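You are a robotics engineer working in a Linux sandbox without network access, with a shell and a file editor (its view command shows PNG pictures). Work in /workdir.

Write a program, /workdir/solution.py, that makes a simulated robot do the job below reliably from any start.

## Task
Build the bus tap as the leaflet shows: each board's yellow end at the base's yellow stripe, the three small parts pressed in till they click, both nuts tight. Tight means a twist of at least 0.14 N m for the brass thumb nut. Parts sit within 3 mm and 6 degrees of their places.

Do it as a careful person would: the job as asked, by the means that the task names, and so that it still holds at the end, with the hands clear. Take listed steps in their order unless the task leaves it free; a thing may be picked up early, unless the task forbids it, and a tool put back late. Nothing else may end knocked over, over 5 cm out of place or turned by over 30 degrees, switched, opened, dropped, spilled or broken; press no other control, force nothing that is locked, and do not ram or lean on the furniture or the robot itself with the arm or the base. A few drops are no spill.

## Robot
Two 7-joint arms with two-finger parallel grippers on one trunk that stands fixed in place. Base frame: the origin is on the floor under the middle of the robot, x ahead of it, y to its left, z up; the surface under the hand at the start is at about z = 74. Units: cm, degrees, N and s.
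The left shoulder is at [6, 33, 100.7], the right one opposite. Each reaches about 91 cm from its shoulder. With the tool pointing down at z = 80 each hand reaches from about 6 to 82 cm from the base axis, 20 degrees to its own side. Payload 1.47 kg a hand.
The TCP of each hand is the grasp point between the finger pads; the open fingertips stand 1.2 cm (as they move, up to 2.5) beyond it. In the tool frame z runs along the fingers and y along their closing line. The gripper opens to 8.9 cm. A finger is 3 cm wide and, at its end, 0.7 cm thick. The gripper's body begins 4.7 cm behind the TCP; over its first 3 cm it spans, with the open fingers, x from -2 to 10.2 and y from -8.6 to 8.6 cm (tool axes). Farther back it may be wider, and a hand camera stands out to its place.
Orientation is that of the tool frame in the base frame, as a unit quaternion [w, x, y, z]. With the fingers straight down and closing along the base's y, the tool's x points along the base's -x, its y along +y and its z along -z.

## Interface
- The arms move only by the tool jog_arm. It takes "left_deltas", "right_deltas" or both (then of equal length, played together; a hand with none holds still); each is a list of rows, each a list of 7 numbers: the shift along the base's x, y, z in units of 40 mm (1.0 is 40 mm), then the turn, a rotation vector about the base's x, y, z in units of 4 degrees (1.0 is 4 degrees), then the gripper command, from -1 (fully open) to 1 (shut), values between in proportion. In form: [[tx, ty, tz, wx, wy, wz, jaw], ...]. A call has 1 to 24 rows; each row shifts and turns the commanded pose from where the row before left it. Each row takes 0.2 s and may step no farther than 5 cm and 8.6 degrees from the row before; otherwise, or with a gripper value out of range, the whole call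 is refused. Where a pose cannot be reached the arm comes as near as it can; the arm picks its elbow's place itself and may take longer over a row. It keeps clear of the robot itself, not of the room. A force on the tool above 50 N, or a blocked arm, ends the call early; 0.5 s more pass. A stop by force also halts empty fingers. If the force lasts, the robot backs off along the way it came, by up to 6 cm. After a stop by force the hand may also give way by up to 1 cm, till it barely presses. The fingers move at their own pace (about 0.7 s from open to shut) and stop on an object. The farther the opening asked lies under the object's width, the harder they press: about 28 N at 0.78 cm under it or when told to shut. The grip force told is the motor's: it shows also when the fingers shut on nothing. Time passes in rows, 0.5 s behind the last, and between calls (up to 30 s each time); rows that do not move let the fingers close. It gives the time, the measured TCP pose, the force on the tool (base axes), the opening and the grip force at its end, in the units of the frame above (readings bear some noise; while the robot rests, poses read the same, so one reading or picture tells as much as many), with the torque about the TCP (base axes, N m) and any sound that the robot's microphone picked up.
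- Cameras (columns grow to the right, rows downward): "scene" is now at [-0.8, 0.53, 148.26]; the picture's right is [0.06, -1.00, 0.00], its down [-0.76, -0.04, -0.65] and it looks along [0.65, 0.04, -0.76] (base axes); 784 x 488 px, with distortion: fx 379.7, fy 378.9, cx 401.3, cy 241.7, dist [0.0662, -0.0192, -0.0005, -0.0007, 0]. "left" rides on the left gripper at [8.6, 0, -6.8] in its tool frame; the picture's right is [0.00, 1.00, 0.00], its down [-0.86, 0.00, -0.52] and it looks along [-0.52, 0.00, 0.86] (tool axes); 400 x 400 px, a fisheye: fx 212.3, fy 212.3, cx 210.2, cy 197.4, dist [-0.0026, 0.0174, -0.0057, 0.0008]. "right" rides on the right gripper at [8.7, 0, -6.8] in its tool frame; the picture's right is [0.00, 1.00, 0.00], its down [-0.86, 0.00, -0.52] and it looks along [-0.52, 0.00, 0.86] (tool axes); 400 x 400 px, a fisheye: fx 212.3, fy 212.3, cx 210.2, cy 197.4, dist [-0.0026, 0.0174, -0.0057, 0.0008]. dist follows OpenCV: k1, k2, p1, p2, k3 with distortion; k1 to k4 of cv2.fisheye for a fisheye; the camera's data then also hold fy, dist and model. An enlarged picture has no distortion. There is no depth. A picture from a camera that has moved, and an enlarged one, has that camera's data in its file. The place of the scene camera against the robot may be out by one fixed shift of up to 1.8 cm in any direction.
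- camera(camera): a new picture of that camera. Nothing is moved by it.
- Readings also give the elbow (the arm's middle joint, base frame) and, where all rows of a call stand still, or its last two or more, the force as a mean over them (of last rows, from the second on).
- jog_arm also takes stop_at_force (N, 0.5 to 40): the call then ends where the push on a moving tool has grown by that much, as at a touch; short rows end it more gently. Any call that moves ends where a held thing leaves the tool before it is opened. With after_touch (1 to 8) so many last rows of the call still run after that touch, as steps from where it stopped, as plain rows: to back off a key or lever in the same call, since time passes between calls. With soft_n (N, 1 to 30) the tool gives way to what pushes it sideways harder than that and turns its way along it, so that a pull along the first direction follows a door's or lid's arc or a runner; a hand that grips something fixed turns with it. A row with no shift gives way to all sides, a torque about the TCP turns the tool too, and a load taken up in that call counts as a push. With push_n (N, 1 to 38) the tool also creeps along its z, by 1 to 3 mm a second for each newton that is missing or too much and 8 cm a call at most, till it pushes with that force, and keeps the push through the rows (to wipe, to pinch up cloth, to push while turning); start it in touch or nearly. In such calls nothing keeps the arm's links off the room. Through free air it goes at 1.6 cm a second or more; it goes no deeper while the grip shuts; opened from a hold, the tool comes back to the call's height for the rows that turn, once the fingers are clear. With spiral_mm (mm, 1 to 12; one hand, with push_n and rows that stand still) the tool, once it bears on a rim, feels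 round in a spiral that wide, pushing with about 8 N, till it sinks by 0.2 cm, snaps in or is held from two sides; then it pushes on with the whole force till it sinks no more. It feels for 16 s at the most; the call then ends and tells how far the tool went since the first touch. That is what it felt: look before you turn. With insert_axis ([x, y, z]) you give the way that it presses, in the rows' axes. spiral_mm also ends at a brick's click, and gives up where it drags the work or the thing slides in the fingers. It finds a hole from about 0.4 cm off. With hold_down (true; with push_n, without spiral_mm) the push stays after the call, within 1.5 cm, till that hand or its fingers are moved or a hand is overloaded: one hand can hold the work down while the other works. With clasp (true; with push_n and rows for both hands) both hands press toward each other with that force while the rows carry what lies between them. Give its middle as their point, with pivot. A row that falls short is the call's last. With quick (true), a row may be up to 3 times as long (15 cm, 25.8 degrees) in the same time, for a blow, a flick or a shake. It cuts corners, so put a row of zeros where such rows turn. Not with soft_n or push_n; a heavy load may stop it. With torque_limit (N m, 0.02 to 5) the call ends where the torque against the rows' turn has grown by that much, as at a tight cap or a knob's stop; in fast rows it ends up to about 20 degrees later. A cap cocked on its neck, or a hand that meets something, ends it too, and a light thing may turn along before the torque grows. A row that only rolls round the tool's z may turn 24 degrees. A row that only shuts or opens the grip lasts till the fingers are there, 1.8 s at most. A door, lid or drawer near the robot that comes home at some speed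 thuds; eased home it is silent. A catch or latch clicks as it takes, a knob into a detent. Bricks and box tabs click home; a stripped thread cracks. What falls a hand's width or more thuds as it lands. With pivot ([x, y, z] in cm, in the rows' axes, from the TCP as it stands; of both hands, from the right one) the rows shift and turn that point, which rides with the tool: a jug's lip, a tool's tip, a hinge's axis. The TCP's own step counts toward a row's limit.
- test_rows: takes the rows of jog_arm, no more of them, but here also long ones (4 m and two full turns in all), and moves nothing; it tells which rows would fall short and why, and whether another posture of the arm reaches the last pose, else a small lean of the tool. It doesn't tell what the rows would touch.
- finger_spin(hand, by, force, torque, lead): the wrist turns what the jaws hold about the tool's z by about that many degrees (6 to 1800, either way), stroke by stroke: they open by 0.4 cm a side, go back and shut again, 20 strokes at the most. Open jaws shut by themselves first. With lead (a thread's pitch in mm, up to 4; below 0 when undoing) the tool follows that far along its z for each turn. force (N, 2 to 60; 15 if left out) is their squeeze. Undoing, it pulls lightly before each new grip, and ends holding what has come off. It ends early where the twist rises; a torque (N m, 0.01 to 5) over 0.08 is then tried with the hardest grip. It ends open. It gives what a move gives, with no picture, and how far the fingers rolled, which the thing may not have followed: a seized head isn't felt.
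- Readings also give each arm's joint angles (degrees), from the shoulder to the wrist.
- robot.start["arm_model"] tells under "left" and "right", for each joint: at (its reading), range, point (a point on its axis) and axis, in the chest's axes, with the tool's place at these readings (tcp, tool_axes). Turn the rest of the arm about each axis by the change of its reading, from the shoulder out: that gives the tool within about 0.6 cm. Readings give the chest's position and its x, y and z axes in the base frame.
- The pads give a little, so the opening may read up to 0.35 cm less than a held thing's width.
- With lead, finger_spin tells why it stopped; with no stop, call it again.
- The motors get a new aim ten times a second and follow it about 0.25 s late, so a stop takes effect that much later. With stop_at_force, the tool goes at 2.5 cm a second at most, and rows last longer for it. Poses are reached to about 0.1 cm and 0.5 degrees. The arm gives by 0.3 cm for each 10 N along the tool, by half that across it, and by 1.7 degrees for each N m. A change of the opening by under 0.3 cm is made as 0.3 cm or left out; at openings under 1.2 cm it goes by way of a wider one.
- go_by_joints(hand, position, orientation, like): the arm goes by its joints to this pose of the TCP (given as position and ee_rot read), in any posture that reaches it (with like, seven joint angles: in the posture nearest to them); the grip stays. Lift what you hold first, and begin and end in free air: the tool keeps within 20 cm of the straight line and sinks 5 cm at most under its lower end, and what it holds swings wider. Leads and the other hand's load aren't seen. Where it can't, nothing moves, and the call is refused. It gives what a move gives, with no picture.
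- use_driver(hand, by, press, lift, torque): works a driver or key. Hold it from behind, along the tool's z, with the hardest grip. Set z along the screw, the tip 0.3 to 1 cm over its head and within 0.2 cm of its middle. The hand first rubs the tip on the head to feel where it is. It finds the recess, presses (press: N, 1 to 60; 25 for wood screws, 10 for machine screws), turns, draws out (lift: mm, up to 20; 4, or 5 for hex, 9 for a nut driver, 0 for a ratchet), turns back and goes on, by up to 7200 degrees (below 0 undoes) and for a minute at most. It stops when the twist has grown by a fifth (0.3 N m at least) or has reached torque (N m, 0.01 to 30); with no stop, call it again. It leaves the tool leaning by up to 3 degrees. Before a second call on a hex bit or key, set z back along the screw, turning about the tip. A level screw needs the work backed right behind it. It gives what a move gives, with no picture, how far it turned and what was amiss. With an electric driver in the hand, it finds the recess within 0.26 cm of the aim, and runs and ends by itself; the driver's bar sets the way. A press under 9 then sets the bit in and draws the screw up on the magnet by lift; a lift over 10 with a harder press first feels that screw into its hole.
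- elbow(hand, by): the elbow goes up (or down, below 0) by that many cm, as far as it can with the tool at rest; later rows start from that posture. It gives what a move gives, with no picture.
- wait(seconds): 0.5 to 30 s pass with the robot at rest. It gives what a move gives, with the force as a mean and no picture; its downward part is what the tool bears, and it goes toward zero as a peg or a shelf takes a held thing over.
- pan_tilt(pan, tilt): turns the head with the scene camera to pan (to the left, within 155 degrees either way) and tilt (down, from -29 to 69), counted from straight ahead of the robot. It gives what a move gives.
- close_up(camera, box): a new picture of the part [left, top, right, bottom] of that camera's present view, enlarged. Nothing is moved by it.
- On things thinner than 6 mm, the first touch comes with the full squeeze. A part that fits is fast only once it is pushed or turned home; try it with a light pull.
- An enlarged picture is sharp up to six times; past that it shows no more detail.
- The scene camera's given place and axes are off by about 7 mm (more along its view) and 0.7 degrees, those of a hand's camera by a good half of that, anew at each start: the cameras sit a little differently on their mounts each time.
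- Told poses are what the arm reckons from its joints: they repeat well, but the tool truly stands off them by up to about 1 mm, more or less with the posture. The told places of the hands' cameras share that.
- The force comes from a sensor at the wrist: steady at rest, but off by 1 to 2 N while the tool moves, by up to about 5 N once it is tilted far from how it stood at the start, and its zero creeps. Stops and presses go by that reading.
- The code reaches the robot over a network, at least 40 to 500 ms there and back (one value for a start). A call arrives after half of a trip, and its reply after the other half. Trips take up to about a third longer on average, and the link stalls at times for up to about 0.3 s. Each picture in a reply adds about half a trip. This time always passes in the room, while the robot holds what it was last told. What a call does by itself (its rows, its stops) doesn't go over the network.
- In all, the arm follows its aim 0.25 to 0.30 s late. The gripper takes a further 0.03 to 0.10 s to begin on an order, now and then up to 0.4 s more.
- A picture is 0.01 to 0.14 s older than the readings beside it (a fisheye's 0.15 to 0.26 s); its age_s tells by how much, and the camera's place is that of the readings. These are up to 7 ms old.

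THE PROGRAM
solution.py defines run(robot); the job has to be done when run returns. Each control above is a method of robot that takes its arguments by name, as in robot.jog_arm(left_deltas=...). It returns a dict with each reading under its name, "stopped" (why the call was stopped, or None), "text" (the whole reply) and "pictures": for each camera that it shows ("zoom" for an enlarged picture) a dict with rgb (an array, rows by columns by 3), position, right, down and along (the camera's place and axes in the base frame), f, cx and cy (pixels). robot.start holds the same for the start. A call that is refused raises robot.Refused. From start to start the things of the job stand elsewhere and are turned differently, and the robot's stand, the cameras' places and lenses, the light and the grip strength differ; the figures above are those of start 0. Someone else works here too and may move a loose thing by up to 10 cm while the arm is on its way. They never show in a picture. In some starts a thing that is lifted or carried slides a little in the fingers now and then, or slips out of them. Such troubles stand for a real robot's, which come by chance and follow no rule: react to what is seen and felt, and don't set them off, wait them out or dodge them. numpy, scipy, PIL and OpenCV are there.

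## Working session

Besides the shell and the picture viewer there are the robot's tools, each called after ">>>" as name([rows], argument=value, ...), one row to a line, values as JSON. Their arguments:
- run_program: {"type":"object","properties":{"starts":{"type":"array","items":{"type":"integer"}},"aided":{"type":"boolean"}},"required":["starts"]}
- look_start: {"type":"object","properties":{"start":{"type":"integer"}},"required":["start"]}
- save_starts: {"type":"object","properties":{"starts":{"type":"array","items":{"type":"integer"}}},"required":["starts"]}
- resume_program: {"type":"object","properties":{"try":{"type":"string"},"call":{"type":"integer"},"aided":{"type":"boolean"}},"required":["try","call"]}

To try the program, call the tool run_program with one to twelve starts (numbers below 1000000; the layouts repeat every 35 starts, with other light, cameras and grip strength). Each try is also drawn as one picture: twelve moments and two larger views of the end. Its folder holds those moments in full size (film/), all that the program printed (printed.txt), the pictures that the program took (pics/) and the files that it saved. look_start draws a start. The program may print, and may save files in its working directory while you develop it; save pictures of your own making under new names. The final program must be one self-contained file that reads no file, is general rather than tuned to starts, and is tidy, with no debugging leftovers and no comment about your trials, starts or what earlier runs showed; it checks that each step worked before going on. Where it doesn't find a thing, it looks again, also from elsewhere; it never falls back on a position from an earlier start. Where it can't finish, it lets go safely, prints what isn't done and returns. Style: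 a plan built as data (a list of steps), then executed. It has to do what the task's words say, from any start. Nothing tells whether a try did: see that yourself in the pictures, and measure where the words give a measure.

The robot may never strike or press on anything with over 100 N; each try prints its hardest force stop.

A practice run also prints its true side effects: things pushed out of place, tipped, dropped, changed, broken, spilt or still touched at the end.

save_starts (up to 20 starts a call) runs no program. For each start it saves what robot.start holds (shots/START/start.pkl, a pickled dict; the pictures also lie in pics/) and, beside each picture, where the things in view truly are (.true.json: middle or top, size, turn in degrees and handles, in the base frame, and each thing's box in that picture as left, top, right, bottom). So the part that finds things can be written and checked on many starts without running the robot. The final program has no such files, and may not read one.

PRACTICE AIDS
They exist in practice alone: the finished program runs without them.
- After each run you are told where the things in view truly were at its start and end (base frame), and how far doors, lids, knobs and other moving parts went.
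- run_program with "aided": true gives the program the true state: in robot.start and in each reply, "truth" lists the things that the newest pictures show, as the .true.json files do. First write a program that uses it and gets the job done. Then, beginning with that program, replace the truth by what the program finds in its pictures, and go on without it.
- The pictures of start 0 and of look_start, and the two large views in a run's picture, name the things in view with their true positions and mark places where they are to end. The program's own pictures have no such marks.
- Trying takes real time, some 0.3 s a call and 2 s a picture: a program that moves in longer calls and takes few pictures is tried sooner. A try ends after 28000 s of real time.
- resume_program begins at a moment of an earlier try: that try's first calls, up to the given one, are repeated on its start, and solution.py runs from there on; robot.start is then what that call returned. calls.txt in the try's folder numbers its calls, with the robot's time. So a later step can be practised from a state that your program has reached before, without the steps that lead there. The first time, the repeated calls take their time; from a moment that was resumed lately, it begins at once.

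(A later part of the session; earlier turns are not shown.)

```bash
cd /workdir; cat src/e_hand.py src/f_table.py
```

```text
# ---------------------------------------------------------------- the hands

DOWN = frame(np.diag([-1.0, 1.0, -1.0]))
FULL_WIDTH = 8.88
HOME_POSTURE = np.array([30.0, -45.0, -35.0, 130.0, -25.0, 86.0, -140.0])


def fingertip(width):
    """How far the fingertips stand beyond the TCP at this opening."""
    return np.sqrt(5.3 ** 2 - (width / 2 - 0.95) ** 2) - 2.8


def gripper_boxes(width):
    """The gripper as boxes (x0, x1, y0, y1, z0, z1) in the tool frame; the pads come first."""
    tip, pad, knuckle = fingertip(width), width / 2, 5.2 + 0.39 * width
    finger = [(-1.5, 1.5, pad, pad + 0.7, tip - 3.9, tip),
              (-0.8, 0.8, pad + 0.7, pad + 1.3, tip - 3.9, tip - 0.8),
              (-1.1, 1.1, pad, (pad + 1.3 + knuckle) / 2, -3.0, tip - 3.6),
              (-1.1, 1.1, pad, knuckle, -7.7, -2.9)]
    boxes = [box for x0, x1, y0, y1, z0, z1 in finger
             for box in ((x0, x1, y0, y1, z0, z1), (x0, x1, -y1, -y0, z0, z1))]
    return boxes + [(-2, 2, -4.9, 4.9, -12, -4.7), (-5.2, -2, -3, 3, -11.5, -7.5), (2, 10.4, -2.3, 2.3, -11, -5.7)]


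@functools.lru_cache(None)
def gripper_screen(width):
    """What the gripper hides from its own camera."""
    shape = Shape()
    for box in gripper_boxes(width)[:4]:
        shape.solid(oblong(*box[:4]), *box[4:])
    return shape


@functools.lru_cache(None)
def gripper_points(width):
    """Points all over the gripper's skin, and the room that each of them needs."""
    points, room = [], []
    for index, box in enumerate(gripper_boxes(width)):
        low, high = np.array(box).reshape(3, 2).T
        step = 0.5 if index < 4 else 1.2
        grid = np.array(list(itertools.product(
            *(np.linspace(a, b, int(np.ceil((b - a) / step)) + 1) for a, b in zip(low, high)))))
        grid = grid[((grid < low + 1e-6) | (grid > high - 1e-6)).any(1)]
        points.append(grid)
        room.append(np.full(len(grid), index >= 4))
    return np.vstack(points), np.concatenate(room)


def way(start, goal, wind=0, step=4.0, angle=8.0):
    """Poses in steps from start to goal, with so many more full turns about the vertical."""
    change = goal[:3, :3] @ start[:3, :3].T
    quaternion = Rotation.from_matrix(change).as_quat()
    yaw = (np.degrees(2 * np.arctan2(*quaternion[2:])) + 180) % 360 - 180 + 360 * wind
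    lean = as_step(turn(Z, -yaw) @ frame(change))
    stride = goal[:3, 3] - start[:3, 3]
    count = int(np.ceil(max(1, np.linalg.norm(stride) / step,
                            np.hypot(yaw, np.degrees(np.linalg.norm(lean))) / angle)))
    return [frame((turn(Z, yaw * share) @ nudge(lean * share) @ start)[:3, :3], start[:3, 3] + share * stride)
            for share in np.arange(1, count + 1) / count]


class Arm:
    """The kinematics of one arm."""

    def __init__(self, model, chest):
        self.zero = np.array(model["at"], float)
        self.low, self.high = np.array(model["range"], float).T
        self.points = apply(chest, model["point"])
        self.axes = unit(np.array(model["axis"]) @ chest[:3, :3].T)
        self.crosses = np.array([np.cross(np.eye(3), axis) for axis in self.axes])
        self.tool = chest @ frame(orthonormal(np.array(model["tool_axes"], float).T), model["tcp"])

    def forward(self, angles):
        """The tool's pose, and each joint's place and axis."""
        turns = np.radians(angles - self.zero)[:, None, None]
        joints = np.tile(np.eye(4), (7, 1, 1))
        joints[:, :3, :3] += np.sin(turns) * self.crosses + (1 - np.cos(turns)) * (self.crosses @ self.crosses)
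        joints[:, :3, 3] = self.points - np.einsum("nij,nj->ni", joints[:, :3, :3], self.points)
        chain = np.array(list(itertools.accumulate(joints, np.matmul)))
        return (chain[-1] @ self.tool, np.einsum("nij,nj->ni", chain[:, :3, :3], self.points) + chain[:, :3, 3],
                np.einsum("nij,nj->ni", chain[:, :3, :3], self.axes))

    def follow(self, angles, poses):
        """The joint angles after passing through the poses, and by how much the last is missed."""
        angles = np.array(angles, float)
        for goal, rounds in zip(poses, [2] * (len(poses) - 1) + [10]):
            for _ in range(rounds):
                tool, points, axes = self.forward(angles)
                error = np.r_[20 * cv2.Rodrigues(goal[:3, :3] @ tool[:3, :3].T)[0].ravel(),
                              goal[:3, 3] - tool[:3, 3]]
                if np.linalg.norm(error) < 0.05:
                    break
                slopes = np.vstack([20 * axes.T, np.cross(axes, tool[:3, 3] - points).T])
                change = np.degrees(slopes.T @ np.linalg.solve(slopes @ slopes.T + 2 * np.eye(6), error))
                angles += change * min(1, 25 / abs(change[:6]).max(initial=1))
        return angles, np.linalg.norm(error)

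    def strain(self, angles):
        """How near a posture is to the joints' limits, a stretched elbow or a straight wrist."""
        spare = np.minimum(angles - self.low, self.high - angles)
        spare -= [0, 0, 0, 10, 0, 0, 15]
        if spare.min() < 8:
            return np.inf
        return (ramp(spare, 35, 8) ** 2).sum() + ramp(angles[5], 35, 5) ** 2

    def skin(self, angles):
        """Points on the lower side of the forearm and the wrist."""
        points = self.forward(angles)[1]
        centres = np.vstack([np.linspace(points[3], points[4], 6), np.linspace(points[4], points[6], 3)])
        around = np.vstack([[-Z], np.c_[ring(0, 0, 1, 6), np.zeros(6)], np.c_[ring(0, 0, 0.7, 6), np.full(6, -0.7)]])
        return (centres[:, None] + 5.0 * around).reshape(-1, 3)


@dataclass
class Load:
    """A part in a hand: its pose in the tool frame, and how wide it is between the pads."""
    kind: Kind
    pose: np.ndarray
    width: float


class Hand:
    """One arm with its gripper and its camera."""

    def __init__(self, robot, side):
        self.robot, self.side, self.reply = robot, side, robot.start
        self.sign = 1 if side == "left" else -1
        start = robot.start
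        self.arm = Arm(start["arm_model"][side], frame(np.array(start["chest axes"]).T, start["chest position"]))
        self.home = shift(34, 48 * self.sign, 104) @ turn(Z, 30 * self.sign) @ DOWN
        self.posture = self.arm.follow(HOME_POSTURE, way(self.arm.forward(HOME_POSTURE)[0], self.home))[0]
        self.fisheye = start["pictures"][side]
        self.lens = inverse(self.pose) @ told_pose(self.fisheye)
        self.correction = np.eye(4)
        self.opening, self.load = FULL_WIDTH, None

    def read(self, name):
        return np.array(self.reply[f"{self.side}_{name}"], float)

    @property
    def pose(self):
        return frame(Rotation.from_quat(np.roll(self.read("ee_rot"), -1)).as_matrix(), self.read("position"))

    @property
    def width(self):
        return round(self.load.width if self.load else float(self.read("width")), 1)

    @property
    def away(self):
        return gap(self.pose, self.home)[0] > 2

    def facing(self, point, distance, attitude):
        """The tool's pose, in this attitude, from which its camera sees the point past the fingers."""
        return shift(*point) @ attitude @ shift(*-(self.lens[:3, 3] + distance * unit([-0.4, 0, 0.917])))

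    def posture_at(self, pose):
        """The joint angles with which the arm, coming from home, takes this pose; None if it can't."""
        angles, miss = self.arm.follow(self.posture, way(self.home, pose, step=20, angle=45))
        angles[6] = (angles[6] + 180) % 360 - 180
        return angles if miss < 0.15 else None

    def order(self, control, **arguments):
        """Call one of the robot's controls; returns why it stopped, if it did."""
        try:
            self.reply = getattr(self.robot, control)(**arguments)
        except self.robot.Refused as refusal:
            raise Trouble(f"the robot refused a move ({refusal})") from refusal
        stopped = self.reply["stopped"]
        if self.load and self.opening == 0 and (
                self.read("width") < self.load.width - 0.6 or "left the tool" in (stopped or "")):
            name, self.load = self.load.kind.name, None
            raise Trouble(f"the {name} slipped out of the fingers")
        return stopped

    def jog(self, poses, still=0, **options):
        """Pass through the poses, then stay for so many rows; returns why it stopped, if it did."""
        poses, jaw = [self.pose, *poses], 1 - 2 * self.opening / FULL_WIDTH
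        rows = [[*(b[:3, 3] - a[:3, 3]) / 4, *np.degrees(as_step(frame(b[:3, :3] @ a[:3, :3].T))[:3]) / 4, jaw]
                for a, b in zip(poses, poses[1:])] + [[0] * 6 + [jaw]] * still
        for first in range(0, len(rows), 24):
            batch = np.array(rows[first:first + 24], float).tolist()
            stopped = self.order("jog_arm", **{f"{self.side}_deltas": batch}, **options)
            if stopped:
                return stopped
        return None

    def ways(self, goals):
        """The poses through the goals, turning the way round that the last joint can follow."""
        start, angles, poses = self.pose, self.read("joint angles"), []
        for goal in goals:
            angles = self.arm.follow(angles, way(start, goal, step=8, angle=20))[0]
            over = int(np.sign(angles[6])) if abs(angles[6]) > 180 else 0
            angles[6] -= 360 * over
            poses += way(start, goal, -self.sign * over)
            start = goal
        return poses

    def go(self, *goals, still=2):
        """Move through free air."""
        stopped = self.jog(self.ways(goals), still)
        distance, angle = gap(self.pose, goals[-1])
        if stopped or distance > 1.0 or angle > 4:
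            raise Trouble(f"the {self.side} hand did not get where it should ({stopped or 'it fell short'})")

    def feel(self, goal, force=4.0, step=0.5):
        """Move gently; returns whether the hand met something on the way."""
        return bool(self.jog(way(self.pose, goal, step=step, angle=2), 2, stop_at_force=force))

    def settle(self, goal, within=0.03):
        """Correct small errors of the pose."""
        for _ in range(3):
            distance, angle = gap(self.pose, goal)
            if distance < within and angle < 0.3:
                break
            self.go(goal)

    def press(self, force, direction):
        """Push with a force for two seconds, giving way to the sides."""
        self.jog([], 10, push_n=force, soft_n=2, insert_axis=direction.tolist())

    def seek(self, force, direction):
        """Feel round for the hole and push home; returns whether a click was heard."""
        self.jog([], 2, push_n=force, spiral_mm=4, insert_axis=direction.tolist())
        return any(sound in (self.reply.get("heard") or "") for sound in ("snap", "click"))

    def spin(self, degrees, squeeze, torque):
        """Screw on what is between the pads; returns whether the twist rose."""
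        self.load = None
        stopped = self.order("finger_spin", hand=self.side, by=degrees, force=squeeze, torque=torque, lead=NUT_PITCH)
        self.opening = self.width
        return "twist" in (stopped or "")

    def open(self, width):
        self.opening, self.load = min(width, FULL_WIDTH), None
        self.jog([], 1)

    def shut(self):
        self.opening = 0
        self.jog([], 1)

    def go_home(self):
        """Go to the place beside the work, and take up the posture that leaves most freedom."""
        if self.away:
            self.go(self.home, still=0)
        if abs(self.read("joint angles") - self.posture).max() > 12 and not self.load:
            quaternion = np.roll(Rotation.from_matrix(self.home[:3, :3]).as_quat(), 1)
            self.order("go_by_joints", hand=self.side, position=self.home[:3, 3].tolist(),
                       orientation=quaternion.tolist(), like=self.posture.tolist())

    def measure_load(self, view):
        """See how the part sits between the pads."""
        load, tool = self.load, self.pose
        pose = held_pose(load.kind, view, tool, tool @ load.pose, apply(tool, (fingertip(load.width) - 0.4) * Z))
        if pose is None:
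            raise Trouble(f"the {load.kind.name} does not sit in the fingers as it should")
        load.pose = inverse(tool) @ pose

    def look(self, point, radius):
        """An enlarged picture of what lies within the radius of a point."""
        ray = apply(inverse(self.pose @ self.lens), point)
        lens, size = self.fisheye, np.array(self.fisheye["rgb"].shape[1::-1])
        middle = [lens["cx"], lens["cy"]] + lens["f"] * unit(ray[:2]) * np.arccos(unit(ray)[2])
        half = max(lens["f"] * np.arctan(radius / np.linalg.norm(ray)), 34)
        middle = np.clip(middle, half, size - half)
        box = [int(edge) for edge in (*(middle - half), *(middle + half))]
        picture = self.robot.close_up(camera=self.side, box=box)["pictures"]["zoom"]
        screen = gripper_screen(round(self.width + (0.3 if self.load else 0), 1)).moved(self.pose)
        return View(picture["rgb"], picture["f"], (picture["cx"], picture["cy"]), told_pose(picture),
                    self.correction, screen)


# ---------------------------------------------------------------- what stands on the table

CELL, CORNER, CELLS = 0.25, np.array([15.0, -70.0]), (380, 580)
GRID = CORNER + CELL * np.moveaxis(np.indices(CELLS), 0, -1)
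WORK_AREA = oblong(30, 98, -48, 54)
LOW_CLUTTER, BATTERY_HEIGHT, LEAFLET_HEIGHT = 2.6, 8.0, 27.0


def disc(radius):
    return cv2.getStructuringElement(cv2.MORPH_ELLIPSE, (2 * int(radius) + 1,) * 2)


def under(heights, points):
    """A height map's values under the points."""
    cells = np.clip(np.rint((points[..., :2] - CORNER) / CELL).astype(int), 0, np.array(CELLS) - 1)
    return heights[cells[..., 0], cells[..., 1]]


def from_above(view, mask, z, outside=0):
    """A picture's mask as it falls on the grid at the height z."""
    plane = inverse(view.pose)[:3] @ [[0, CELL, CORNER[0]], [CELL, 0, CORNER[1]], [0, 0, z], [0, 0, 1]]
    lens = np.array([[view.focal, 0, view.centre[0]], [0, view.focal, view.centre[1]], [0, 0, 1]])
    flat = cv2.warpPerspective(mask.astype(np.uint8), lens @ plane, CELLS[::-1], borderValue=outside,
                               flags=cv2.INTER_NEAREST | cv2.WARP_INVERSE_MAP)
    return flat > 0


def hull(view, mask, table):
    """For each cell, how high a thing could stand there that stays within the mask."""
    standing, heights = from_above(view, mask, table + 0.3), np.zeros(CELLS, np.float32)
    for level in np.arange(0.3, BATTERY_HEIGHT, 0.4):
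        standing &= from_above(view, mask, table + level, outside=1)
        heights[standing] = level + 0.3
    return heights


class Head:
    """The head camera, whose errors are learnt from places that the hand cameras measured."""

    def __init__(self, robot):
        self.robot, self.correction, self.white, self.landmarks = robot, np.eye(4), None, []
        robot.pan_tilt(pan=0, tilt=52)
        self.picture = robot.camera(camera="scene")["pictures"]["scene"]
        self.told = told_pose(self.picture)

    def look(self, outline, z):
        """An enlarged picture of a stretch of the table."""
        local = apply(inverse(self.told @ self.correction), np.c_[outline, np.full(len(outline), z)])
        pixels = [self.picture["cx"], self.picture["cy"]] + self.picture["f"] * local[:, :2] / local[:, 2:]
        pixels = np.clip(pixels, 0, self.picture["rgb"].shape[1::-1])
        box = [int(edge) for edge in (*pixels.min(0), *pixels.max(0))]
        picture = self.robot.close_up(camera="scene", box=box)["pictures"]["zoom"]
        lens = picture["f"], (picture["cx"], picture["cy"]), told_pose(picture), self.correction
        if self.white is None:
            sheets = leaflets(View(picture["rgb"], *lens), z)
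            self.white = np.percentile(picture["rgb"][sheets], 75, axis=0) if sheets.any() else np.ones(3)
        return View(whitened(picture["rgb"], self.white), *lens)

    def learn(self, view, seemed, measured):
        """Take in that what seemed to lie at one place in the view lies at another."""
        if angle_between(seemed - view.eye, measured - view.eye) > 2.5:
            return
        self.landmarks.append((unit(apply(inverse(view.pose), seemed)), measured))
        rays, places = map(np.array, zip(*self.landmarks))

        def errors(step):
            misses = unit(apply(inverse(self.told @ nudge(step)), places)) - rays
            misses[-1] *= 2
            return np.r_[misses.ravel() / 0.003, step / np.repeat([0.012, 1.2], 3)]

        self.correction = nudge(optimize.least_squares(errors, np.zeros(6), loss="soft_l1", x_scale="jac").x)


def leaflets(view, table):
    """Which pixels show the big white sheets that stand at the back."""
    saturation, value, scale = view.hsv[..., 1], view.hsv[..., 2], view.scale([65, 0, table])
    pale = saturation < 0.2
    white = pale & (value > 0.78 * np.percentile(value[pale], 90))
    white = cv2.morphologyEx(white.astype(np.uint8), cv2.MORPH_CLOSE, disc(2))
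    white = ndimage.binary_fill_holes(np.pad(white, ((1, 0), (1, 1)), constant_values=1))[1:, 1:-1]
    wide = np.ones((int(4 * scale), int(7 * scale)), np.uint8)
    sheets, _ = ndimage.label(cv2.morphologyEx(white.astype(np.uint8), cv2.MORPH_OPEN, wide))
    return np.isin(sheets, sheets[0][sheets[0] > 0])


def candidates(kind, view, table, barred):
    """Poses at which the kind may lie, outside the barred pixels; the likeliest come first."""
    tint, clutter = view.tint(kind.colour).copy(), view.clutter()
    scale = view.scale(view.on_level(view.size / 2, table))
    if kind.colour == "white":
        tint -= cv2.morphologyEx(tint, cv2.MORPH_OPEN, disc(1.6 * scale))
    tint = cv2.GaussianBlur(tint * ~barred, (0, 0), 0.5 * scale)
    peaks = np.argwhere((tint == cv2.dilate(tint, disc(1.5 * scale))) & (tint > 0.08))
    places = view.on_level(peaks[np.argsort(-tint[tuple(peaks.T)]), ::-1], table + 1.2)
    places = places[((places[:, :2] > WORK_AREA[0] - 4) & (places[:, :2] < WORK_AREA[2] + 4)).all(1)]
    anchor = kind.shape.spots[kind.shape.colours == kind.colour, :3].mean(0)
    resting, found = kind.resting(table, 15 if kind.size > 4 else 30), []
    for place in places[:45]:
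        poses = [shift(*(place - apply(pose, anchor))[:2]) @ pose for pose in resting]
        score, pose = search(kind.shape, poses, [view], 1.0 + 0.15 * kind.size)[0]
        own, near, far = (view.silhouette(kind.shape, pose, margin) for margin in (0, 0.5, 1.2))
        alone = (clutter & own).sum() / max(own.sum(), 1) - (clutter & far & ~near).sum() / max((far & ~near).sum(), 1)
        found.append((score + alone / max(kind.size, 3), pose))
    kept = []
    for _, pose in sorted(found, key=lambda result: -result[0]):
        if all(gap(pose, other)[0] > 0.4 * kind.size for other in kept):
            kept.append(pose)
    return kept


class Space:
    """What is in the hands' way, as height maps made from a picture of the whole work area."""

    def __init__(self, view, table, work=None, wanted=None):
        """The work is the assembly's shape; wanted are the pixels of the part that is to be taken."""
        self.table, self.cruise = table, table + 10.5
        clutter, sheets, scale = view.clutter(), leaflets(view, table), view.scale([65, 0, table])
        behind = np.cumsum(np.cumsum(from_above(view, sheets, table), 0) > 0, 0) * CELL
        leaning = np.minimum(2.0 * behind + (behind > 0), LEAFLET_HEIGHT).astype(np.float32)
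        leaning = np.maximum(leaning, cv2.dilate(leaning * (leaning > 6), np.ones((1, 9), np.uint8)))
        teal = cv2.morphologyEx((view.tint("teal") > 0.5).astype(np.uint8), cv2.MORPH_OPEN, disc(0.4 * scale))
        cells = ndimage.binary_closing(clutter & (cv2.dilate(teal, disc(2.2 * scale)) > 0), disc(2))
        levels = table + np.linspace(1, BATTERY_HEIGHT - 1, 13)
        batteries = np.mean([from_above(view, cells, level) for level in levels], 0) > 0.9
        self.fixed = table + np.maximum(leaning, np.float32(BATTERY_HEIGHT) * batteries)
        self.solid = self.fixed.copy()
        if work is not None:
            clutter &= ~view.silhouette(work, np.eye(4), 0)
            near = np.linalg.norm(GRID - work.corners.mean(0)[:2], axis=2) < 10
            self.solid[near] = np.maximum(self.solid[near], work.tops(GRID[near]))
        self.loose = hull(view, clutter & ~sheets & (True if wanted is None else ~wanted), table)
        self.maps = {at_work: (cv2.dilate(heights, disc(1)), cv2.dilate(heights, disc(3)) + 0.5)
                     for at_work, heights in ((True, self.fixed), (False, self.solid))}
        taken = (self.loose > 0) | (self.solid > table)
        self.room = cv2.distanceTransform((~taken).astype(np.uint8), cv2.DIST_L2, 5) * CELL

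    def blocks(self, pose, width, at_work=False):
        """Whether the gripper would hit the table, a leaflet, a battery or (unless at work) the assembly."""
        points, bulky = gripper_points(round(width, 1))
        points, (close, wide) = apply(pose, points), self.maps[at_work]
        return (points[:, 2] < np.where(bulky, under(wide, points), under(close, points) - 0.1)).any()

    def effort(self, hand, pose, width, at_work=False):
        """How awkward and how risky a pose is for a hand; infinite where it won't do."""
        if self.blocks(pose, width, at_work):
            return np.inf
        angles = hand.posture_at(pose)
        if angles is None:
            return np.inf
        skin = hand.arm.skin(angles)
        lifted, miss = hand.arm.follow(angles, [shift(z=np.clip(self.cruise + 4 - pose[2, 3], 0, 9)) @ pose])
        if miss > 0.15 or (skin[:, 2] < under(self.maps[False][1], skin)).any():
            return np.inf
        points = apply(pose, gripper_points(round(width, 1))[0])
        height, loose = points[:, 2] - self.table, under(self.loose, points)
        risk = 0.06 * (height < np.minimum(loose, LOW_CLUTTER)).sum() + 0.01 * (height < loose).sum()
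        return max(hand.arm.strain(angles), hand.arm.strain(lifted)) + risk

    def lifted(self, hand, pose):
        """The pose, raised till gripper and load pass over the assembly and the batteries."""
        points = gripper_points(hand.width)[0]
        if hand.load:
            points = np.vstack([points, apply(hand.load.pose, hand.load.kind.shape.corners)])
        return shift(z=max(0, self.cruise - apply(pose, points)[:, 2].min())) @ pose

    def travel(self, hand, goal):
        """Rise, cross over, and come down to the goal, as far as the height of free air."""
        ends = [self.lifted(hand, pose) for pose in (hand.pose, goal)]
        tilt = max(angle_between(pose[:3, 2], -Z) for pose in ends)
        if tilt > 27 or any(self.blocks(pose, hand.width) for pose in hand.ways(ends)[::2]):
            upright = [turned_in_place(swing(pose[:3, 2], -Z), pose) for pose in ends]
            ends[1:1] = [self.lifted(hand, shift(min(0, 58 - pose[0, 3])) @ pose) for pose in upright]
        hand.go(*ends)

    def viewpoint(self, hands, point, distance, slant, unlike=None):
        """The best hand and pose to look at a point from this distance, at about that slant."""
        options = []
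        for hand, yaw, pitch in itertools.product(hands, range(0, 360, 30), (-30, -10, 12, 35)):
            pose = hand.facing(point, distance, turn(Z, yaw) @ DOWN @ turn(Y, pitch))
            sight = apply(pose, hand.lens[:3, 3]) - point
            cost = (abs(angle_between(sight, Z) - slant) / 15 + gap(hand.pose, pose)[1] / 400
                    + abs(point[1] - 33 * hand.sign) / 40 + (0 if hand.away else 0.2))
            if unlike is not None:
                cost += 3 * ramp(angle_between(sight, unlike.eye - point), 40, 15)
            options.append((cost, hand, self.lifted(hand, pose)))
        return cheapest(options, lambda hand, pose: self.effort(hand, pose, hand.width))


def cheapest(options, more):
    """Of options (cost, ...), the best once more(...) is added to its cost; None if none will do."""
    best = None
    for cost, *option in sorted(options, key=lambda option: option[0]):
        if best and cost >= best[0]:
            break
        cost += more(*option)
        if cost < (best[0] if best else np.inf):
            best = (cost, *option)
    return best
```

```bash
cd /workdir; cat src/g_grips.py
```

```text
# ---------------------------------------------------------------- grips

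TIP_CLEARANCE = 0.15


@dataclass
class Grip:
    """The tool's pose in a part's frame, the part's width there, and how wide the fingers open for it."""
    pose: np.ndarray
    width: float
    opening: float
    cost: float


def grips(kind, holds, ups, tilts):
    """Grips, tilted about their closing axes, that keep the pads off the table with each of the axes up."""
    found = []
    for (axis, low, high), tilt, side in itertools.product(holds, tilts, (1, -1)):
        along = apply(turn(axis, tilt), -ups[0])
        across = np.cross(side * axis, along)
        if any(abs(axis @ up) > 0.5 or along @ up > -0.4 for up in ups):
            continue
        centre, extent = (np.array(high) + low) / 2, np.array(high) - low
        tips = []
        for offset in np.linspace(-0.9, 0.9, 7):
            tip = centre + offset * across
            room = [0.4 + (tip @ up + kind.height(up) - kind.ledge - TIP_CLEARANCE - 0.4 - 1.1 * abs(across @ up))
                    / -(along @ up) for up in ups]
            depth = min(abs(along) @ extent / 2 - 0.2, *room)
            tips.append((min(depth, 0.5) - 0.25 * abs(offset), depth, tip))
        quality, depth, tip = max(tips, key=lambda option: option[0])
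        width = extent @ axis
        for (back, play) in itertools.product((0, 0.3, 0.6), (1.2, 0.7)):
            if depth - back > -0.15:
                place = tip + (depth - back - fingertip(width)) * along
                found.append(Grip(frame(np.column_stack([across, side * axis, along]), place), width, width + play,
                                  0.5 - quality + 2 * back + (1.2 - play) + (abs(tilt) / 40 if len(ups) == 1 else 0)))
    return found


def ways_round(kind, pose, up):
    """The poses that are the same as this one and keep that axis up."""
    return [pose @ twin for twin in kind.twins if np.allclose(apply(twin, up), up)]


@dataclass
class Transfer:
    """A hand takes a part, lying at start, with a grip and brings it to the end."""
    cost: float
    hand: Hand
    grip: Grip
    start: np.ndarray
    end: np.ndarray
    final: bool = False


class Planner:
    """Chooses how a part gets to its place: at once, or by way of a free spot, where it may be turned over."""

    def __init__(self, space, hands, kind, failed):
        self.space, self.hands, self.kind, self.failed = space, hands, kind, failed
        self.fitting = grips(kind, kind.holds[:1], [Z], [0])

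    def effort(self, hand, grip, pose, at_work=False):
        tool = pose @ grip.pose
        tried = sum(distance < 1.5 and angle < 20 for distance, angle in (gap(tool, other) for other in self.failed))
        if self.space.blocks(tool @ shift(z=-5), grip.opening, at_work):
            return np.inf
        across = abs(tool[1, 3] - 33 * hand.sign) / 60
        return self.space.effort(hand, tool, grip.opening, at_work) + (0.5 if at_work else 4) * tried + across

    def transfer(self, choices, starts, ends, final=False):
        """The best transfer with one of these grips from one of the starts to one of the ends (cost, pose)."""
        best_ends = {}

        def rest(hand, grip, start):
            cost = self.effort(hand, grip, start)
            key = hand.side, id(grip)
            if cost < np.inf and key not in best_ends:
                best_ends[key] = cheapest(ends, lambda end: self.effort(hand, grip, end, final))
            return cost + best_ends[key][0] if best_ends.get(key) else np.inf

        options = [(grip.cost, hand, grip, start) for grip in choices for hand in self.hands for start in starts]
        best = cheapest(options, rest)
        return best and Transfer(*best, best_ends[best[1].side, id(best[2])][1], final)

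    def spots(self, count):
        """The roomiest places on the near side of the table, and how much their room falls short."""
        places = np.array(list(itertools.product(range(36, 54, 3), range(-39, 40, 3))), float)
        costs = 2 * ramp(under(self.space.room, places), 13, 3) + abs(abs(places[:, 1]) - 20) / 60
        chosen = []
        for index in np.argsort(costs):
            if len(chosen) < count and all(np.linalg.norm(places[index] - other) > 10 for _, other in chosen):
                chosen.append((costs[index], places[index]))
        return chosen

    def lying(self, up, place, yaw):
        return shift(*place, self.space.table + self.kind.height(up)) @ turn(Z, yaw) @ swing(up, Z)

    def staged(self, up, spots, next_grips):
        """The poses, with that axis up at the spots, from which one of the next grips can take the part."""
        ends = []
        for cost, place in spots:
            for yaw in range(0, 360, 45):
                pose = self.lying(up, place, yaw)
                best = cheapest([(grip.cost, hand, grip) for grip in next_grips[::6] for hand in self.hands],
                                lambda hand, grip: self.effort(hand, grip, pose))
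                if best:
                    ends.append((cost + best[0], pose))
        return ends

    def turning(self, up):
        """For a part with that axis up: the next axis to have up, and the grips that bring it there."""
        if up[2] > 0.5:
            return Z, self.fitting
        next_up = Z if up[2] > -0.5 else Y
        return next_up, grips(self.kind, self.kind.holds, [up, next_up], (-60, -55, -35, -30, 30, 35, 55, 60))

    def plan(self, pose, goals, moved):
        """The next transfer of a part that has to get from the pose to one of the goals; None if there is none."""
        pose, up = self.kind.tidied(pose)
        starts, (next_up, choices) = ways_round(self.kind, pose, up), self.turning(up)
        if up[2] > 0.5:
            onward = self.transfer(choices, starts, [(0, goal) for goal in goals], final=True)
        elif moved or (under(self.space.room, pose[:3, 3]) > 5 and pose[0, 3] < 56):
            spots = [(0, pose[:2, 3]), *self.spots(2)]
            onward = self.transfer(choices, starts, self.staged(next_up, spots, self.turning(next_up)[1]))
        else:
            onward = None
        if onward and (moved or onward.cost < 5):
            return onward
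        carrying = grips(self.kind, self.kind.holds, [up], (0, -15, 15, -30, 30, -45, 45))
        aside = self.transfer(carrying, starts, self.staged(up, self.spots(3), choices))
        return onward if not aside or (onward and onward.cost < aside.cost + 1) else aside

    def in_place(self, pose):
        """The best hand, grip and tool pose for working on a part of the assembly."""
        grip = self.fitting[0]
        best = cheapest([(0, hand, way_round) for hand in self.hands for way_round in ways_round(self.kind, pose, Z)],
                        lambda hand, way_round: self.effort(hand, grip, way_round, at_work=True))
        if not best:
            raise Trouble(f"no hand can reach the {self.kind.name}")
        return best[1], grip, best[2] @ grip.pose

    def refuge(self, hand):
        """A pose at a free spot in which the hand can leave the part that it holds."""
        grip, pose = Grip(inverse(hand.load.pose), hand.width, hand.width + 0.8, 0), hand.pose @ hand.load.pose
        up = max(self.kind.rests, key=lambda axis: pose[2, :3] @ axis)
        ends = [(cost, self.lying(up, place, yaw)) for cost, place in self.spots(5) for yaw in range(0, 360, 45)]
        best = cheapest(ends, lambda end: self.effort(hand, grip, end))
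        return best[1] if best else frame(pose[:3, :3], self.lying(up, self.spots(1)[0][1], 0)[:3, 3])
```

```bash
cd /workdir; cat src/h_job.py
```

```text
# ---------------------------------------------------------------- finding things

TABLE = 74.0
CONVINCING = 0.6                  # the least merit of a part that counts as found
CALIBRATION_VIEWS = ((30, -25, 0), (110, 28, 0), (200, 0, 22), (290, 10, -22))      # yaw, pitch, roll
SWEEP = list(itertools.product((72, 48), (-4, -28, 22, 44)))                        # where the hands look again


class Bench:
    """The robot at its table: it looks about, and keeps what is known of the table and the assembly."""

    def __init__(self, robot):
        self.hands = [Hand(robot, side) for side in ("left", "right")]
        self.head = Head(robot)
        self.table, self.base, self.fitted = TABLE, None, []
        self.overview = self.space = None

    def assembly(self, without=None):
        """The base with what is fitted to it, in its own frame."""
        parts = [(BASE, np.eye(4)), *self.fitted]
        return sum((kind.shape.moved(pose) for kind, pose in parts if kind is not without), Shape())

    def map_space(self, kind=None, pose=None):
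        """Map what is in the hands' way, leaving out the part that is to be taken."""
        self.overview.correction = self.head.correction
        work = None if self.base is None else self.assembly().moved(self.base)
        wanted = self.overview.silhouette(kind.shape, pose, 0.6) if kind else None
        self.space = Space(self.overview, self.table, work, wanted)

    def park(self, hand):
        if self.space and hand.away:
            self.space.travel(hand, hand.home)
        hand.go_home()

    def move(self, hand, goal):
        """Bring a hand to or over the goal, with the other one out of its way."""
        for other in self.hands:
            if other is not hand and other.away:
                self.park(other)
        self.space.travel(hand, goal)

    def survey(self):
        for hand in self.hands:
            self.park(hand)
        self.overview = self.head.look(WORK_AREA, self.table)
        self.map_space()

    def view_of(self, point, radius, slant, hands=None, unlike=None):
        """A hand looks at a point; returns the hand and the view, which are None if no hand gets there."""
        best = self.space.viewpoint(hands or self.hands, point, max(20, 2.4 * radius), slant, unlike)
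        if not best:
            return None, None
        _, hand, pose = best
        self.move(hand, pose)
        return hand, hand.look(point, radius)

    def past_work(self, view, without=None):
        """The view, knowing that the assembly is in the way."""
        return view if self.base is None else view.past(self.assembly(without).moved(self.base))

    def inspect(self, kind, rough, spread=1.5):
        """Measure the kind near a rough pose from two sides; returns its pose, or None if it isn't there."""
        radius = 0.55 * kind.size + spread + 0.8
        foot = apply(rough, kind.shape.corners)[:, 2].min()
        level = foot if foot > self.table + 0.7 else self.table
        hand, first = self.view_of(rough[:3, 3], radius, 12)
        if not hand:
            return None
        score, pose = recognise(kind, [self.past_work(first)], rough[:3, 3], level, spread)
        if score < CONVINCING - 0.12:
            return None
        hand, second = self.view_of(pose[:3, 3], radius - spread / 2, 35, [hand], first)
        if not hand:
            return None
        score, pose = recognise(kind, [self.past_work(first), self.past_work(second)], pose[:3, 3], level, 1.2)
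        return pose if score > CONVINCING else None

    def seen_from_head(self, kind):
        """Where the overview may show the kind: first the places that a closer look bears out."""
        barred = leaflets(self.overview, self.table) | self.overview.silhouette(self.assembly(), self.base, -0.3)
        doubtful = []
        for rough in candidates(kind, self.overview, self.table, barred)[:12]:
            close = self.head.look(ring(*rough[:2, 3], 11, 4), rough[2, 3])
            score, pose = recognise(kind, [close], rough[:3, 3], self.table, 1.2)
            if score > CONVINCING:
                yield pose
            else:
                doubtful.append((score, pose))
        yield from (pose for _, pose in sorted(doubtful, key=lambda result: -result[0])[:3])

    def seen_from_hand(self, kind, point, radius, levels):
        """Where a hand's look round a point shows the kind resting at one of the levels."""
        hand, view = self.view_of(np.array(point), radius, 12)
        if not hand:
            return []
        view, barred = self.past_work(view), np.zeros(view.rgb.shape[:2], bool)
        for other, pose in self.fitted:
            if other is kind:
                barred |= view.silhouette(kind.shape, self.base @ pose, 0.1)
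        results = [recognise(kind, [view], rough[:3, 3], level, 1.0) for level in levels
                   for rough in candidates(kind, view, level, barred)[:4]
                   if under(self.space.fixed, rough[:3, 3]) < self.table + BATTERY_HEIGHT + 1]
        return [pose for score, pose in sorted(results, key=lambda result: -result[0])[:2] if score > CONVINCING]

    def loose_parts(self, kind, dropped):
        """The poses of the loose parts of a kind, one by one; one that was dropped may lie on the assembly."""
        def measured(roughs, learn=False):
            for rough in roughs:
                pose = self.inspect(kind, rough)
                if pose is not None:
                    if learn:
                        self.head.learn(self.overview, rough[:3, 3], pose[:3, 3])
                    yield pose

        if dropped:
            deck = max([0] + [pose[2, 3] + BOARD for other, pose in self.fitted if other.ledge])
            levels = self.base[2, 3] + np.unique([0, deck, deck + 1.2, deck + SPACER, SHORT_POST])
            yield from measured(self.seen_from_hand(kind, apply(self.base, deck * Z), 11, levels))
        yield from measured(self.seen_from_head(kind), learn=True)
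        for x, y in SWEEP:
            yield from measured(self.seen_from_hand(kind, (x, y, self.table), 16, [self.table]))

    def find_base(self):
        """Find the base, and learn from it how the cameras sit and how high the table is."""
        self.survey()
        for rough in candidates(BASE, self.overview, self.table, leaflets(self.overview, self.table))[:2]:
            pose = rough
            for hand in sorted(self.hands, key=lambda hand: -hand.sign * rough[1, 3]):
                pose = pose if pose is None else self.calibrate(hand, pose)
            if pose is not None:
                self.base, self.table = pose, pose[2, 3] - PLATE - 0.1
                self.head.learn(self.overview, rough[:3, 3], pose[:3, 3])
                return
        raise Trouble("the base was not found")

    def calibrate(self, hand, pose):
        """Look at the base from several sides; corrects the hand's camera and returns the base's pose."""
        views, poses = [], []
        for yaw, pitch, roll in CALIBRATION_VIEWS:
            middle = apply(pose, [0, 0, 2])
            attitudes = [turn(Z, hand.sign * (yaw + more)) @ DOWN @ turn(Y, share * pitch) @ turn(X, share * roll)
                         for share in (1, -1, 0) for more in (0, -30, 30)]
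            best = cheapest([(rank / 3, hand.facing(middle, 25, attitude)) for rank, attitude in enumerate(attitudes)],
                            lambda tool: self.space.effort(hand, self.space.lifted(hand, tool), hand.width))
            if not best:
                continue
            self.move(hand, best[1])
            view = hand.look(middle, 10 if views else 12)
            guesses = [pose @ turn(Z, angle) for angle in range(-12, 13, 3)]
            starts = [start for _, start in search(BASE.shape, guesses, [view], 1.5 if views else 4)[:2]]
            seen = best_fit(BASE.shape, starts, [view], (2, 2, 2), (5, 5, 10))
            if merit(BASE, seen, [view]) > CONVINCING:
                views, poses, pose = [*views, view], [*poses, seen], seen
        if len(views) < 3:
            return None
        hand.correction, pose = camera_correction(views, poses)
        return pose

    def check_base(self):
        """Make sure from the overview that the base is where it was, else measure it anew."""
        work = Kind("base", self.assembly(), "yellow")
        guesses = [self.base @ turn(Z, angle) for angle in (0, -6, 6)]
        score, seen = search(work.shape, guesses, [self.overview], 2.0)[0]
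        if score > 0.5 and gap(seen, self.base)[0] < 0.8 and gap(seen, self.base)[1] < 3:
            return
        former, self.base = self.base, None
        try:
            for rough in candidates(work, self.overview, self.table, leaflets(self.overview, self.table))[:3]:
                self.base = self.inspect(work, rough)
                if self.base is not None:
                    return self.map_space()
            raise Trouble("the base was not found")
        finally:
            self.base = former if self.base is None else self.base

    def track(self, view, board=None, far=False):
        """Measure the base anew, and the board that takes a plug; returns the frame in which places count."""
        views, starts = [self.past_work(view, without=BASE)], [self.base]
        if far:
            guesses = [self.base @ turn(Z, angle) for angle in np.arange(-6, 7, 1.5)]
            starts += [start for _, start in search(BASE.shape, guesses, views, 1.2)[:3]]
        base = best_fit(BASE.shape, starts, views, (0.5, 0.5, 0.003) if far else (0.02, 0.02, 0.003),
                        (0.02, 0.02, 3 if far else 0.1), (0.2, 0.5) if far else (0.15,))
        if far and merit(BASE, base, views) < CONVINCING:
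            raise Trouble("the base is no longer where it was")
        self.base = base
        if board is None:
            return base
        nominal = next(pose for kind, pose in self.fitted if kind is board)
        views = [self.past_work(view, without=board)]
        seen = best_fit(board.shape, [base @ nominal], views, (0.03, 0.03, 0.003), (0.02, 0.02, 0.5), (0.2,))
        return seen @ inverse(nominal)


# ---------------------------------------------------------------- the job

SLIDE_FORCE, SNAP_FORCE, NUT_TORQUE = 7, 24, 0.18
SEATED = 0.25                     # how near to its place a part has to be
THREAD = 0.7                      # how high over its place a nut may sit when it begins to turn
ATTEMPTS = 6


@dataclass
class Step:
    """An action on a part, the part's place on the base, and the board that it plugs into."""
    action: object
    kind: Kind
    place: tuple
    board: Kind = None
    attempts: int = 0


class Builder(Bench):
    """Fetches and fits the parts."""

    def __init__(self, robot):
        super().__init__(robot)
        self.failed = []              # tool poses that led to trouble

    def pick(self, transfer, kind):
        """Take the part, after a last look at it."""
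        hand, grip, start = transfer.hand, transfer.grip, transfer.start
        hand.open(grip.opening)
        self.approach(hand, start @ grip.pose, kind)
        view = hand.look(start[:3, 3], 0.55 * kind.size + 1.2)
        pose = best_fit(kind.shape, [start], [view], (0.2, 0.2, 0.003), (0.1, 0.1, 2), (0.25,))
        if merit(kind, pose, [view]) < CONVINCING - 0.1:
            raise Trouble(f"the {kind.name} is no longer where it was")
        tool = (frame(start[:3, :3], pose[:3, 3]) if kind.round else pose) @ grip.pose
        hand.go(tool @ shift(z=-2.5))
        if hand.feel(tool):
            hand.go(hand.pose @ shift(z=-0.1))
        else:
            hand.settle(tool, 0.06)
        if gap(hand.pose, tool)[0] < 0.4:
            hand.shut()
        if abs(hand.width - grip.width) > 0.35:
            self.failed += [tool, tool @ turn(Z, 180)]
            hand.open(grip.opening)
            hand.go(hand.pose @ shift(z=-3))
            raise Trouble(f"the fingers did not get hold of the {kind.name}")
        offset = apply(inverse(hand.pose), tool[:3, 3]) * [1, 0, 1]
        hand.load = Load(kind, shift(*offset) @ inverse(grip.pose), grip.width)
        hand.jog(way(hand.pose, shift(z=2.5) @ hand.pose, step=0.7))

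    def approach(self, hand, tool, kind):
        """Bring the open fingers in line with a grip, a little short of it."""
        before = tool @ shift(z=-5)
        self.move(hand, before)
        if hand.feel(before, step=1.0):
            self.failed.append(tool)
            raise Trouble(f"the hand met something over the {kind.name}")

    def release(self, hand):
        """Open the fingers a little, and draw them back along the tool."""
        if hand.load:
            hand.open(hand.width + 0.8)
        hand.jog(way(hand.pose, hand.pose @ shift(z=-3.5), step=0.8), 1)

    def put_down(self, hand, end):
        """Set the held part down so that it rests at the end pose."""
        tool = end @ inverse(hand.load.pose)
        self.move(hand, tool)
        if not hand.feel(shift(z=0.7) @ tool):
            hand.feel(shift(z=-0.3) @ tool, force=3, step=0.1)
        self.release(hand)

    def free_hands(self):
        """Put down what a hand still holds, where there is room."""
        for hand in self.hands:
            if hand.load:
                self.put_down(hand, Planner(self.space, [hand], hand.load.kind, []).refuge(hand))

    def fetch(self, step):
        """Get the part into a hand with the grip that fits it; returns the hand and the part's seat."""
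        kind = step.kind
        goals = ways_round(kind, self.base @ shift(*step.place), Z)
        for pose in self.loose_parts(kind, dropped=step.attempts > 1):
            for moves in range(5):
                self.map_space(kind, pose)
                transfer = Planner(self.space, self.hands, kind, self.failed).plan(pose, goals, moves > 0)
                if not transfer:
                    break
                self.pick(transfer, kind)
                if transfer.final:
                    return transfer.hand, inverse(self.base) @ transfer.end
                self.put_down(transfer.hand, transfer.end)
                pose = self.inspect(kind, transfer.end)
                if pose is None:
                    raise Trouble(f"the {kind.name} did not come to rest as it should")
        raise Trouble(f"no {kind.name} was found where a hand can take it")

    def line_up(self, hand, step, seat, lift):
        """Hold the part just over its seat, by what the hand's camera shows; returns the seated tool pose."""
        load = hand.load

        def over(work, height):
            return work @ shift(z=height) @ seat @ inverse(load.pose)

        def past_load(view):
            return view.past(load.kind.shape.moved(hand.pose @ load.pose))

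        self.move(hand, over(self.base, max(lift, TALL_POST - seat[2, 3]) + 2.5))
        work = self.track(past_load(hand.look(apply(self.base, 3 * Z), 9.5)), far=True)
        for _ in range(4):
            if hand.feel(over(work, lift)):
                hand.go(shift(z=0.5) @ hand.pose)
            view = hand.look(apply(hand.pose, load.pose[:3, 3]), 0.5 * load.kind.size + 3.5)
            hand.measure_load(view)
            work = self.track(past_load(view), step.board)
            distance, angle = gap(hand.pose, over(work, lift))
            if distance < 0.25 and angle < 2:
                hand.settle(over(work, lift))
                return over(work, 0)
        raise Trouble(f"the {load.kind.name} can't be lined up over its place")

    def short_of(self, hand, seated):
        """How far the tool stands over its seated pose."""
        return (hand.pose[:3, 3] - seated[:3, 3]) @ self.base[:3, 2]

    def draw_back(self, hand, seated, lift):
        """Take the part off again, after it didn't go home."""
        self.failed.append(seated)
        rise = max(0.3, lift - self.short_of(hand, seated))
        hand.jog(way(hand.pose, shift(*rise * self.base[:3, 2]) @ hand.pose, step=0.4), 1)

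    def thread(self, hand, step, seat, within):
        """Lower the part down the posts, till it is that near to its seat."""
        lift, down = TALL_POST + 0.4 + step.kind.height(Z) - seat[2, 3], -self.base[:3, 2]
        for again in (False, True, True):
            seated, before = self.line_up(hand, step, seat, lift), np.inf
            if again:
                hand.seek(SLIDE_FORCE + 2, down)
            while within - 0.2 < self.short_of(hand, seated) < before - 0.15:
                before = self.short_of(hand, seated)
                hand.press(SLIDE_FORCE, down)
            if self.short_of(hand, seated) < within:
                return
            self.draw_back(hand, seated, lift)
        raise Trouble(f"the {step.kind.name} does not go down the posts")

    def click_in(self, hand, step, seat):
        """Press a plug into its socket till it clicks."""
        for _ in range(3):
            seated = self.line_up(hand, step, seat, 1.1)
            if hand.seek(SNAP_FORCE, -self.base[:3, 2]) or self.short_of(hand, seated) < SEATED:
                return
            self.draw_back(hand, seated, 1.1)
        raise Trouble(f"the {step.kind.name} does not click in")

    def seating(self, step, hands=None):
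        """Look at a part's place; returns how high over it the part sits, which is infinite if it isn't there."""
        kind, seat = step.kind, shift(*step.place)
        hand, view = self.view_of(apply(self.base, step.place), 10, 30, hands)
        if not hand:
            raise Trouble("no hand can get a view of the assembly")
        seat = self.track(view.past(kind.shape.moved(self.base @ seat)), step.board, far=True) @ seat
        view = self.past_work(hand.look(seat[:3, 3], 0.55 * kind.size + 2), without=NUT)
        starts = [seat @ shift(z=rise) for rise in (0, 0.3, 0.6, 0.9)]
        pose = best_fit(kind.shape, starts, [view], (0.03, 0.03, 0.3), (2, 2, 2), (0.25,))
        error = inverse(seat) @ pose
        there = (merit(kind, pose, [view]) > CONVINCING - 0.1 and np.linalg.norm(error[:2, 3]) < SEATED
                 and angle_between(error[:3, 2], Z) < 4)
        return abs(error[2, 3]) if there else np.inf

    def install(self, step, fix, within=SEATED):
        """Fetch a part, fix it, let go and check it, unless an earlier attempt has got it there after all."""
        if step.attempts == 1 or self.seating(step) > within:
            hand, seat = self.fetch(step)
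            fix(hand, seat)
            self.release(hand)
            if self.seating(step, [hand]) > within:
                raise Trouble(f"the {step.kind.name} is not seated")
        self.fitted.append((step.kind, shift(*step.place)))

    def stack(self, step):
        self.install(step, lambda hand, seat: self.thread(hand, step, seat, SEATED))

    def plug_in(self, step):
        self.install(step, lambda hand, seat: self.click_in(hand, step, seat))

    def start_nut(self, step):
        def fix(hand, seat):
            self.thread(hand, step, seat, THREAD)
            hand.spin(720, 15, 0.07)

        self.install(step, fix, THREAD)

    def tighten(self, step):
        """Run a nut down its post, then turn it hard with a fresh, deep grip."""
        hand, grip, tool = Planner(self.space, self.hands, NUT, self.failed).in_place(self.base @ shift(*step.place))
        seated = inverse(self.base) @ tool
        hand.open(grip.opening)
        self.approach(hand, tool, NUT)
        self.track(hand.look(apply(self.base, 3 * Z), 10), far=True)
        seated = self.base @ seated
        hand.go(seated @ shift(z=-2.5))
        if hand.feel(seated @ shift(z=-0.35)):
            self.failed.append(tool)
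            raise Trouble("the fingers met something beside the nut")
        if not any(hand.spin(1080, 15, 0.07) for _ in range(4)):
            raise Trouble("the nut does not come to a stop")
        hand.feel(shift(*-self.short_of(hand, seated) * self.base[:3, 2]) @ hand.pose, step=0.1)
        tight = hand.spin(45, 60, NUT_TORQUE)
        self.release(hand)
        if not tight or self.seating(step, [hand]) > SEATED:
            raise Trouble("the nut is not tight")

    def carry_out(self, step):
        step.attempts += 1
        self.free_hands()
        self.survey()
        self.check_base()
        step.action(self, step)

    def finish(self):
        self.free_hands()
        for hand in self.hands:
            self.park(hand)


def plan():
    """The leaflet's steps."""
    low, middle, top = STANDOFF + np.arange(3) * (BOARD + SPACER)        # the undersides of the three boards
    plug, spacer, nut = SOCKET_TOP + 0.3, BOARD + SPACER / 2, BOARD + 0.7
    return [
        Step(Builder.stack, BLACK, (0, 0, low)),
        Step(Builder.plug_in, BLUE, (-MODULE_X, 0, low + plug), BLACK),
        Step(Builder.plug_in, RED, (MODULE_X, 0, low + plug), BLACK),
        Step(Builder.stack, BAR, (-POST_X, 0, low + spacer)),
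        Step(Builder.stack, BAR, (POST_X, 0, low + spacer)),
        Step(Builder.stack, GREEN, (0, 0, middle)),
        Step(Builder.plug_in, PURPLE, (PURPLE_X, 0, middle + plug), GREEN),
        Step(Builder.stack, BAR, (-POST_X, 0, middle + spacer)),
        Step(Builder.stack, BAR, (POST_X, 0, middle + spacer)),
        Step(Builder.stack, BROWN, (0, 0, top)),
        Step(Builder.start_nut, NUT, (POST_X, POST_Y, top + nut)),
        Step(Builder.start_nut, NUT, (-POST_X, -POST_Y, top + nut)),
        Step(Builder.tighten, NUT, (POST_X, POST_Y, top + nut)),
        Step(Builder.tighten, NUT, (-POST_X, -POST_Y, top + nut)),
    ]


def persevere(action, *arguments):
    """Try an action till it works; returns whether it did."""
    for _ in range(ATTEMPTS):
        try:
            action(*arguments)
            return True
        except (Trouble, ValueError, cv2.error) as trouble:
            print(f"Trouble: {trouble}.")
    return False


def run(robot):
    builder, steps = Builder(robot), plan()
    if persevere(builder.find_base):
        while steps and persevere(builder.carry_out, steps[0]):
            steps.pop(0)
    persevere(builder.finish)
    missing = ", ".join(f"{step.action.__name__.replace('_', ' ')} ({step.kind.name})" for step in steps)
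    print(f"Not done: {missing}." if steps else "The bus tap is built.")
```

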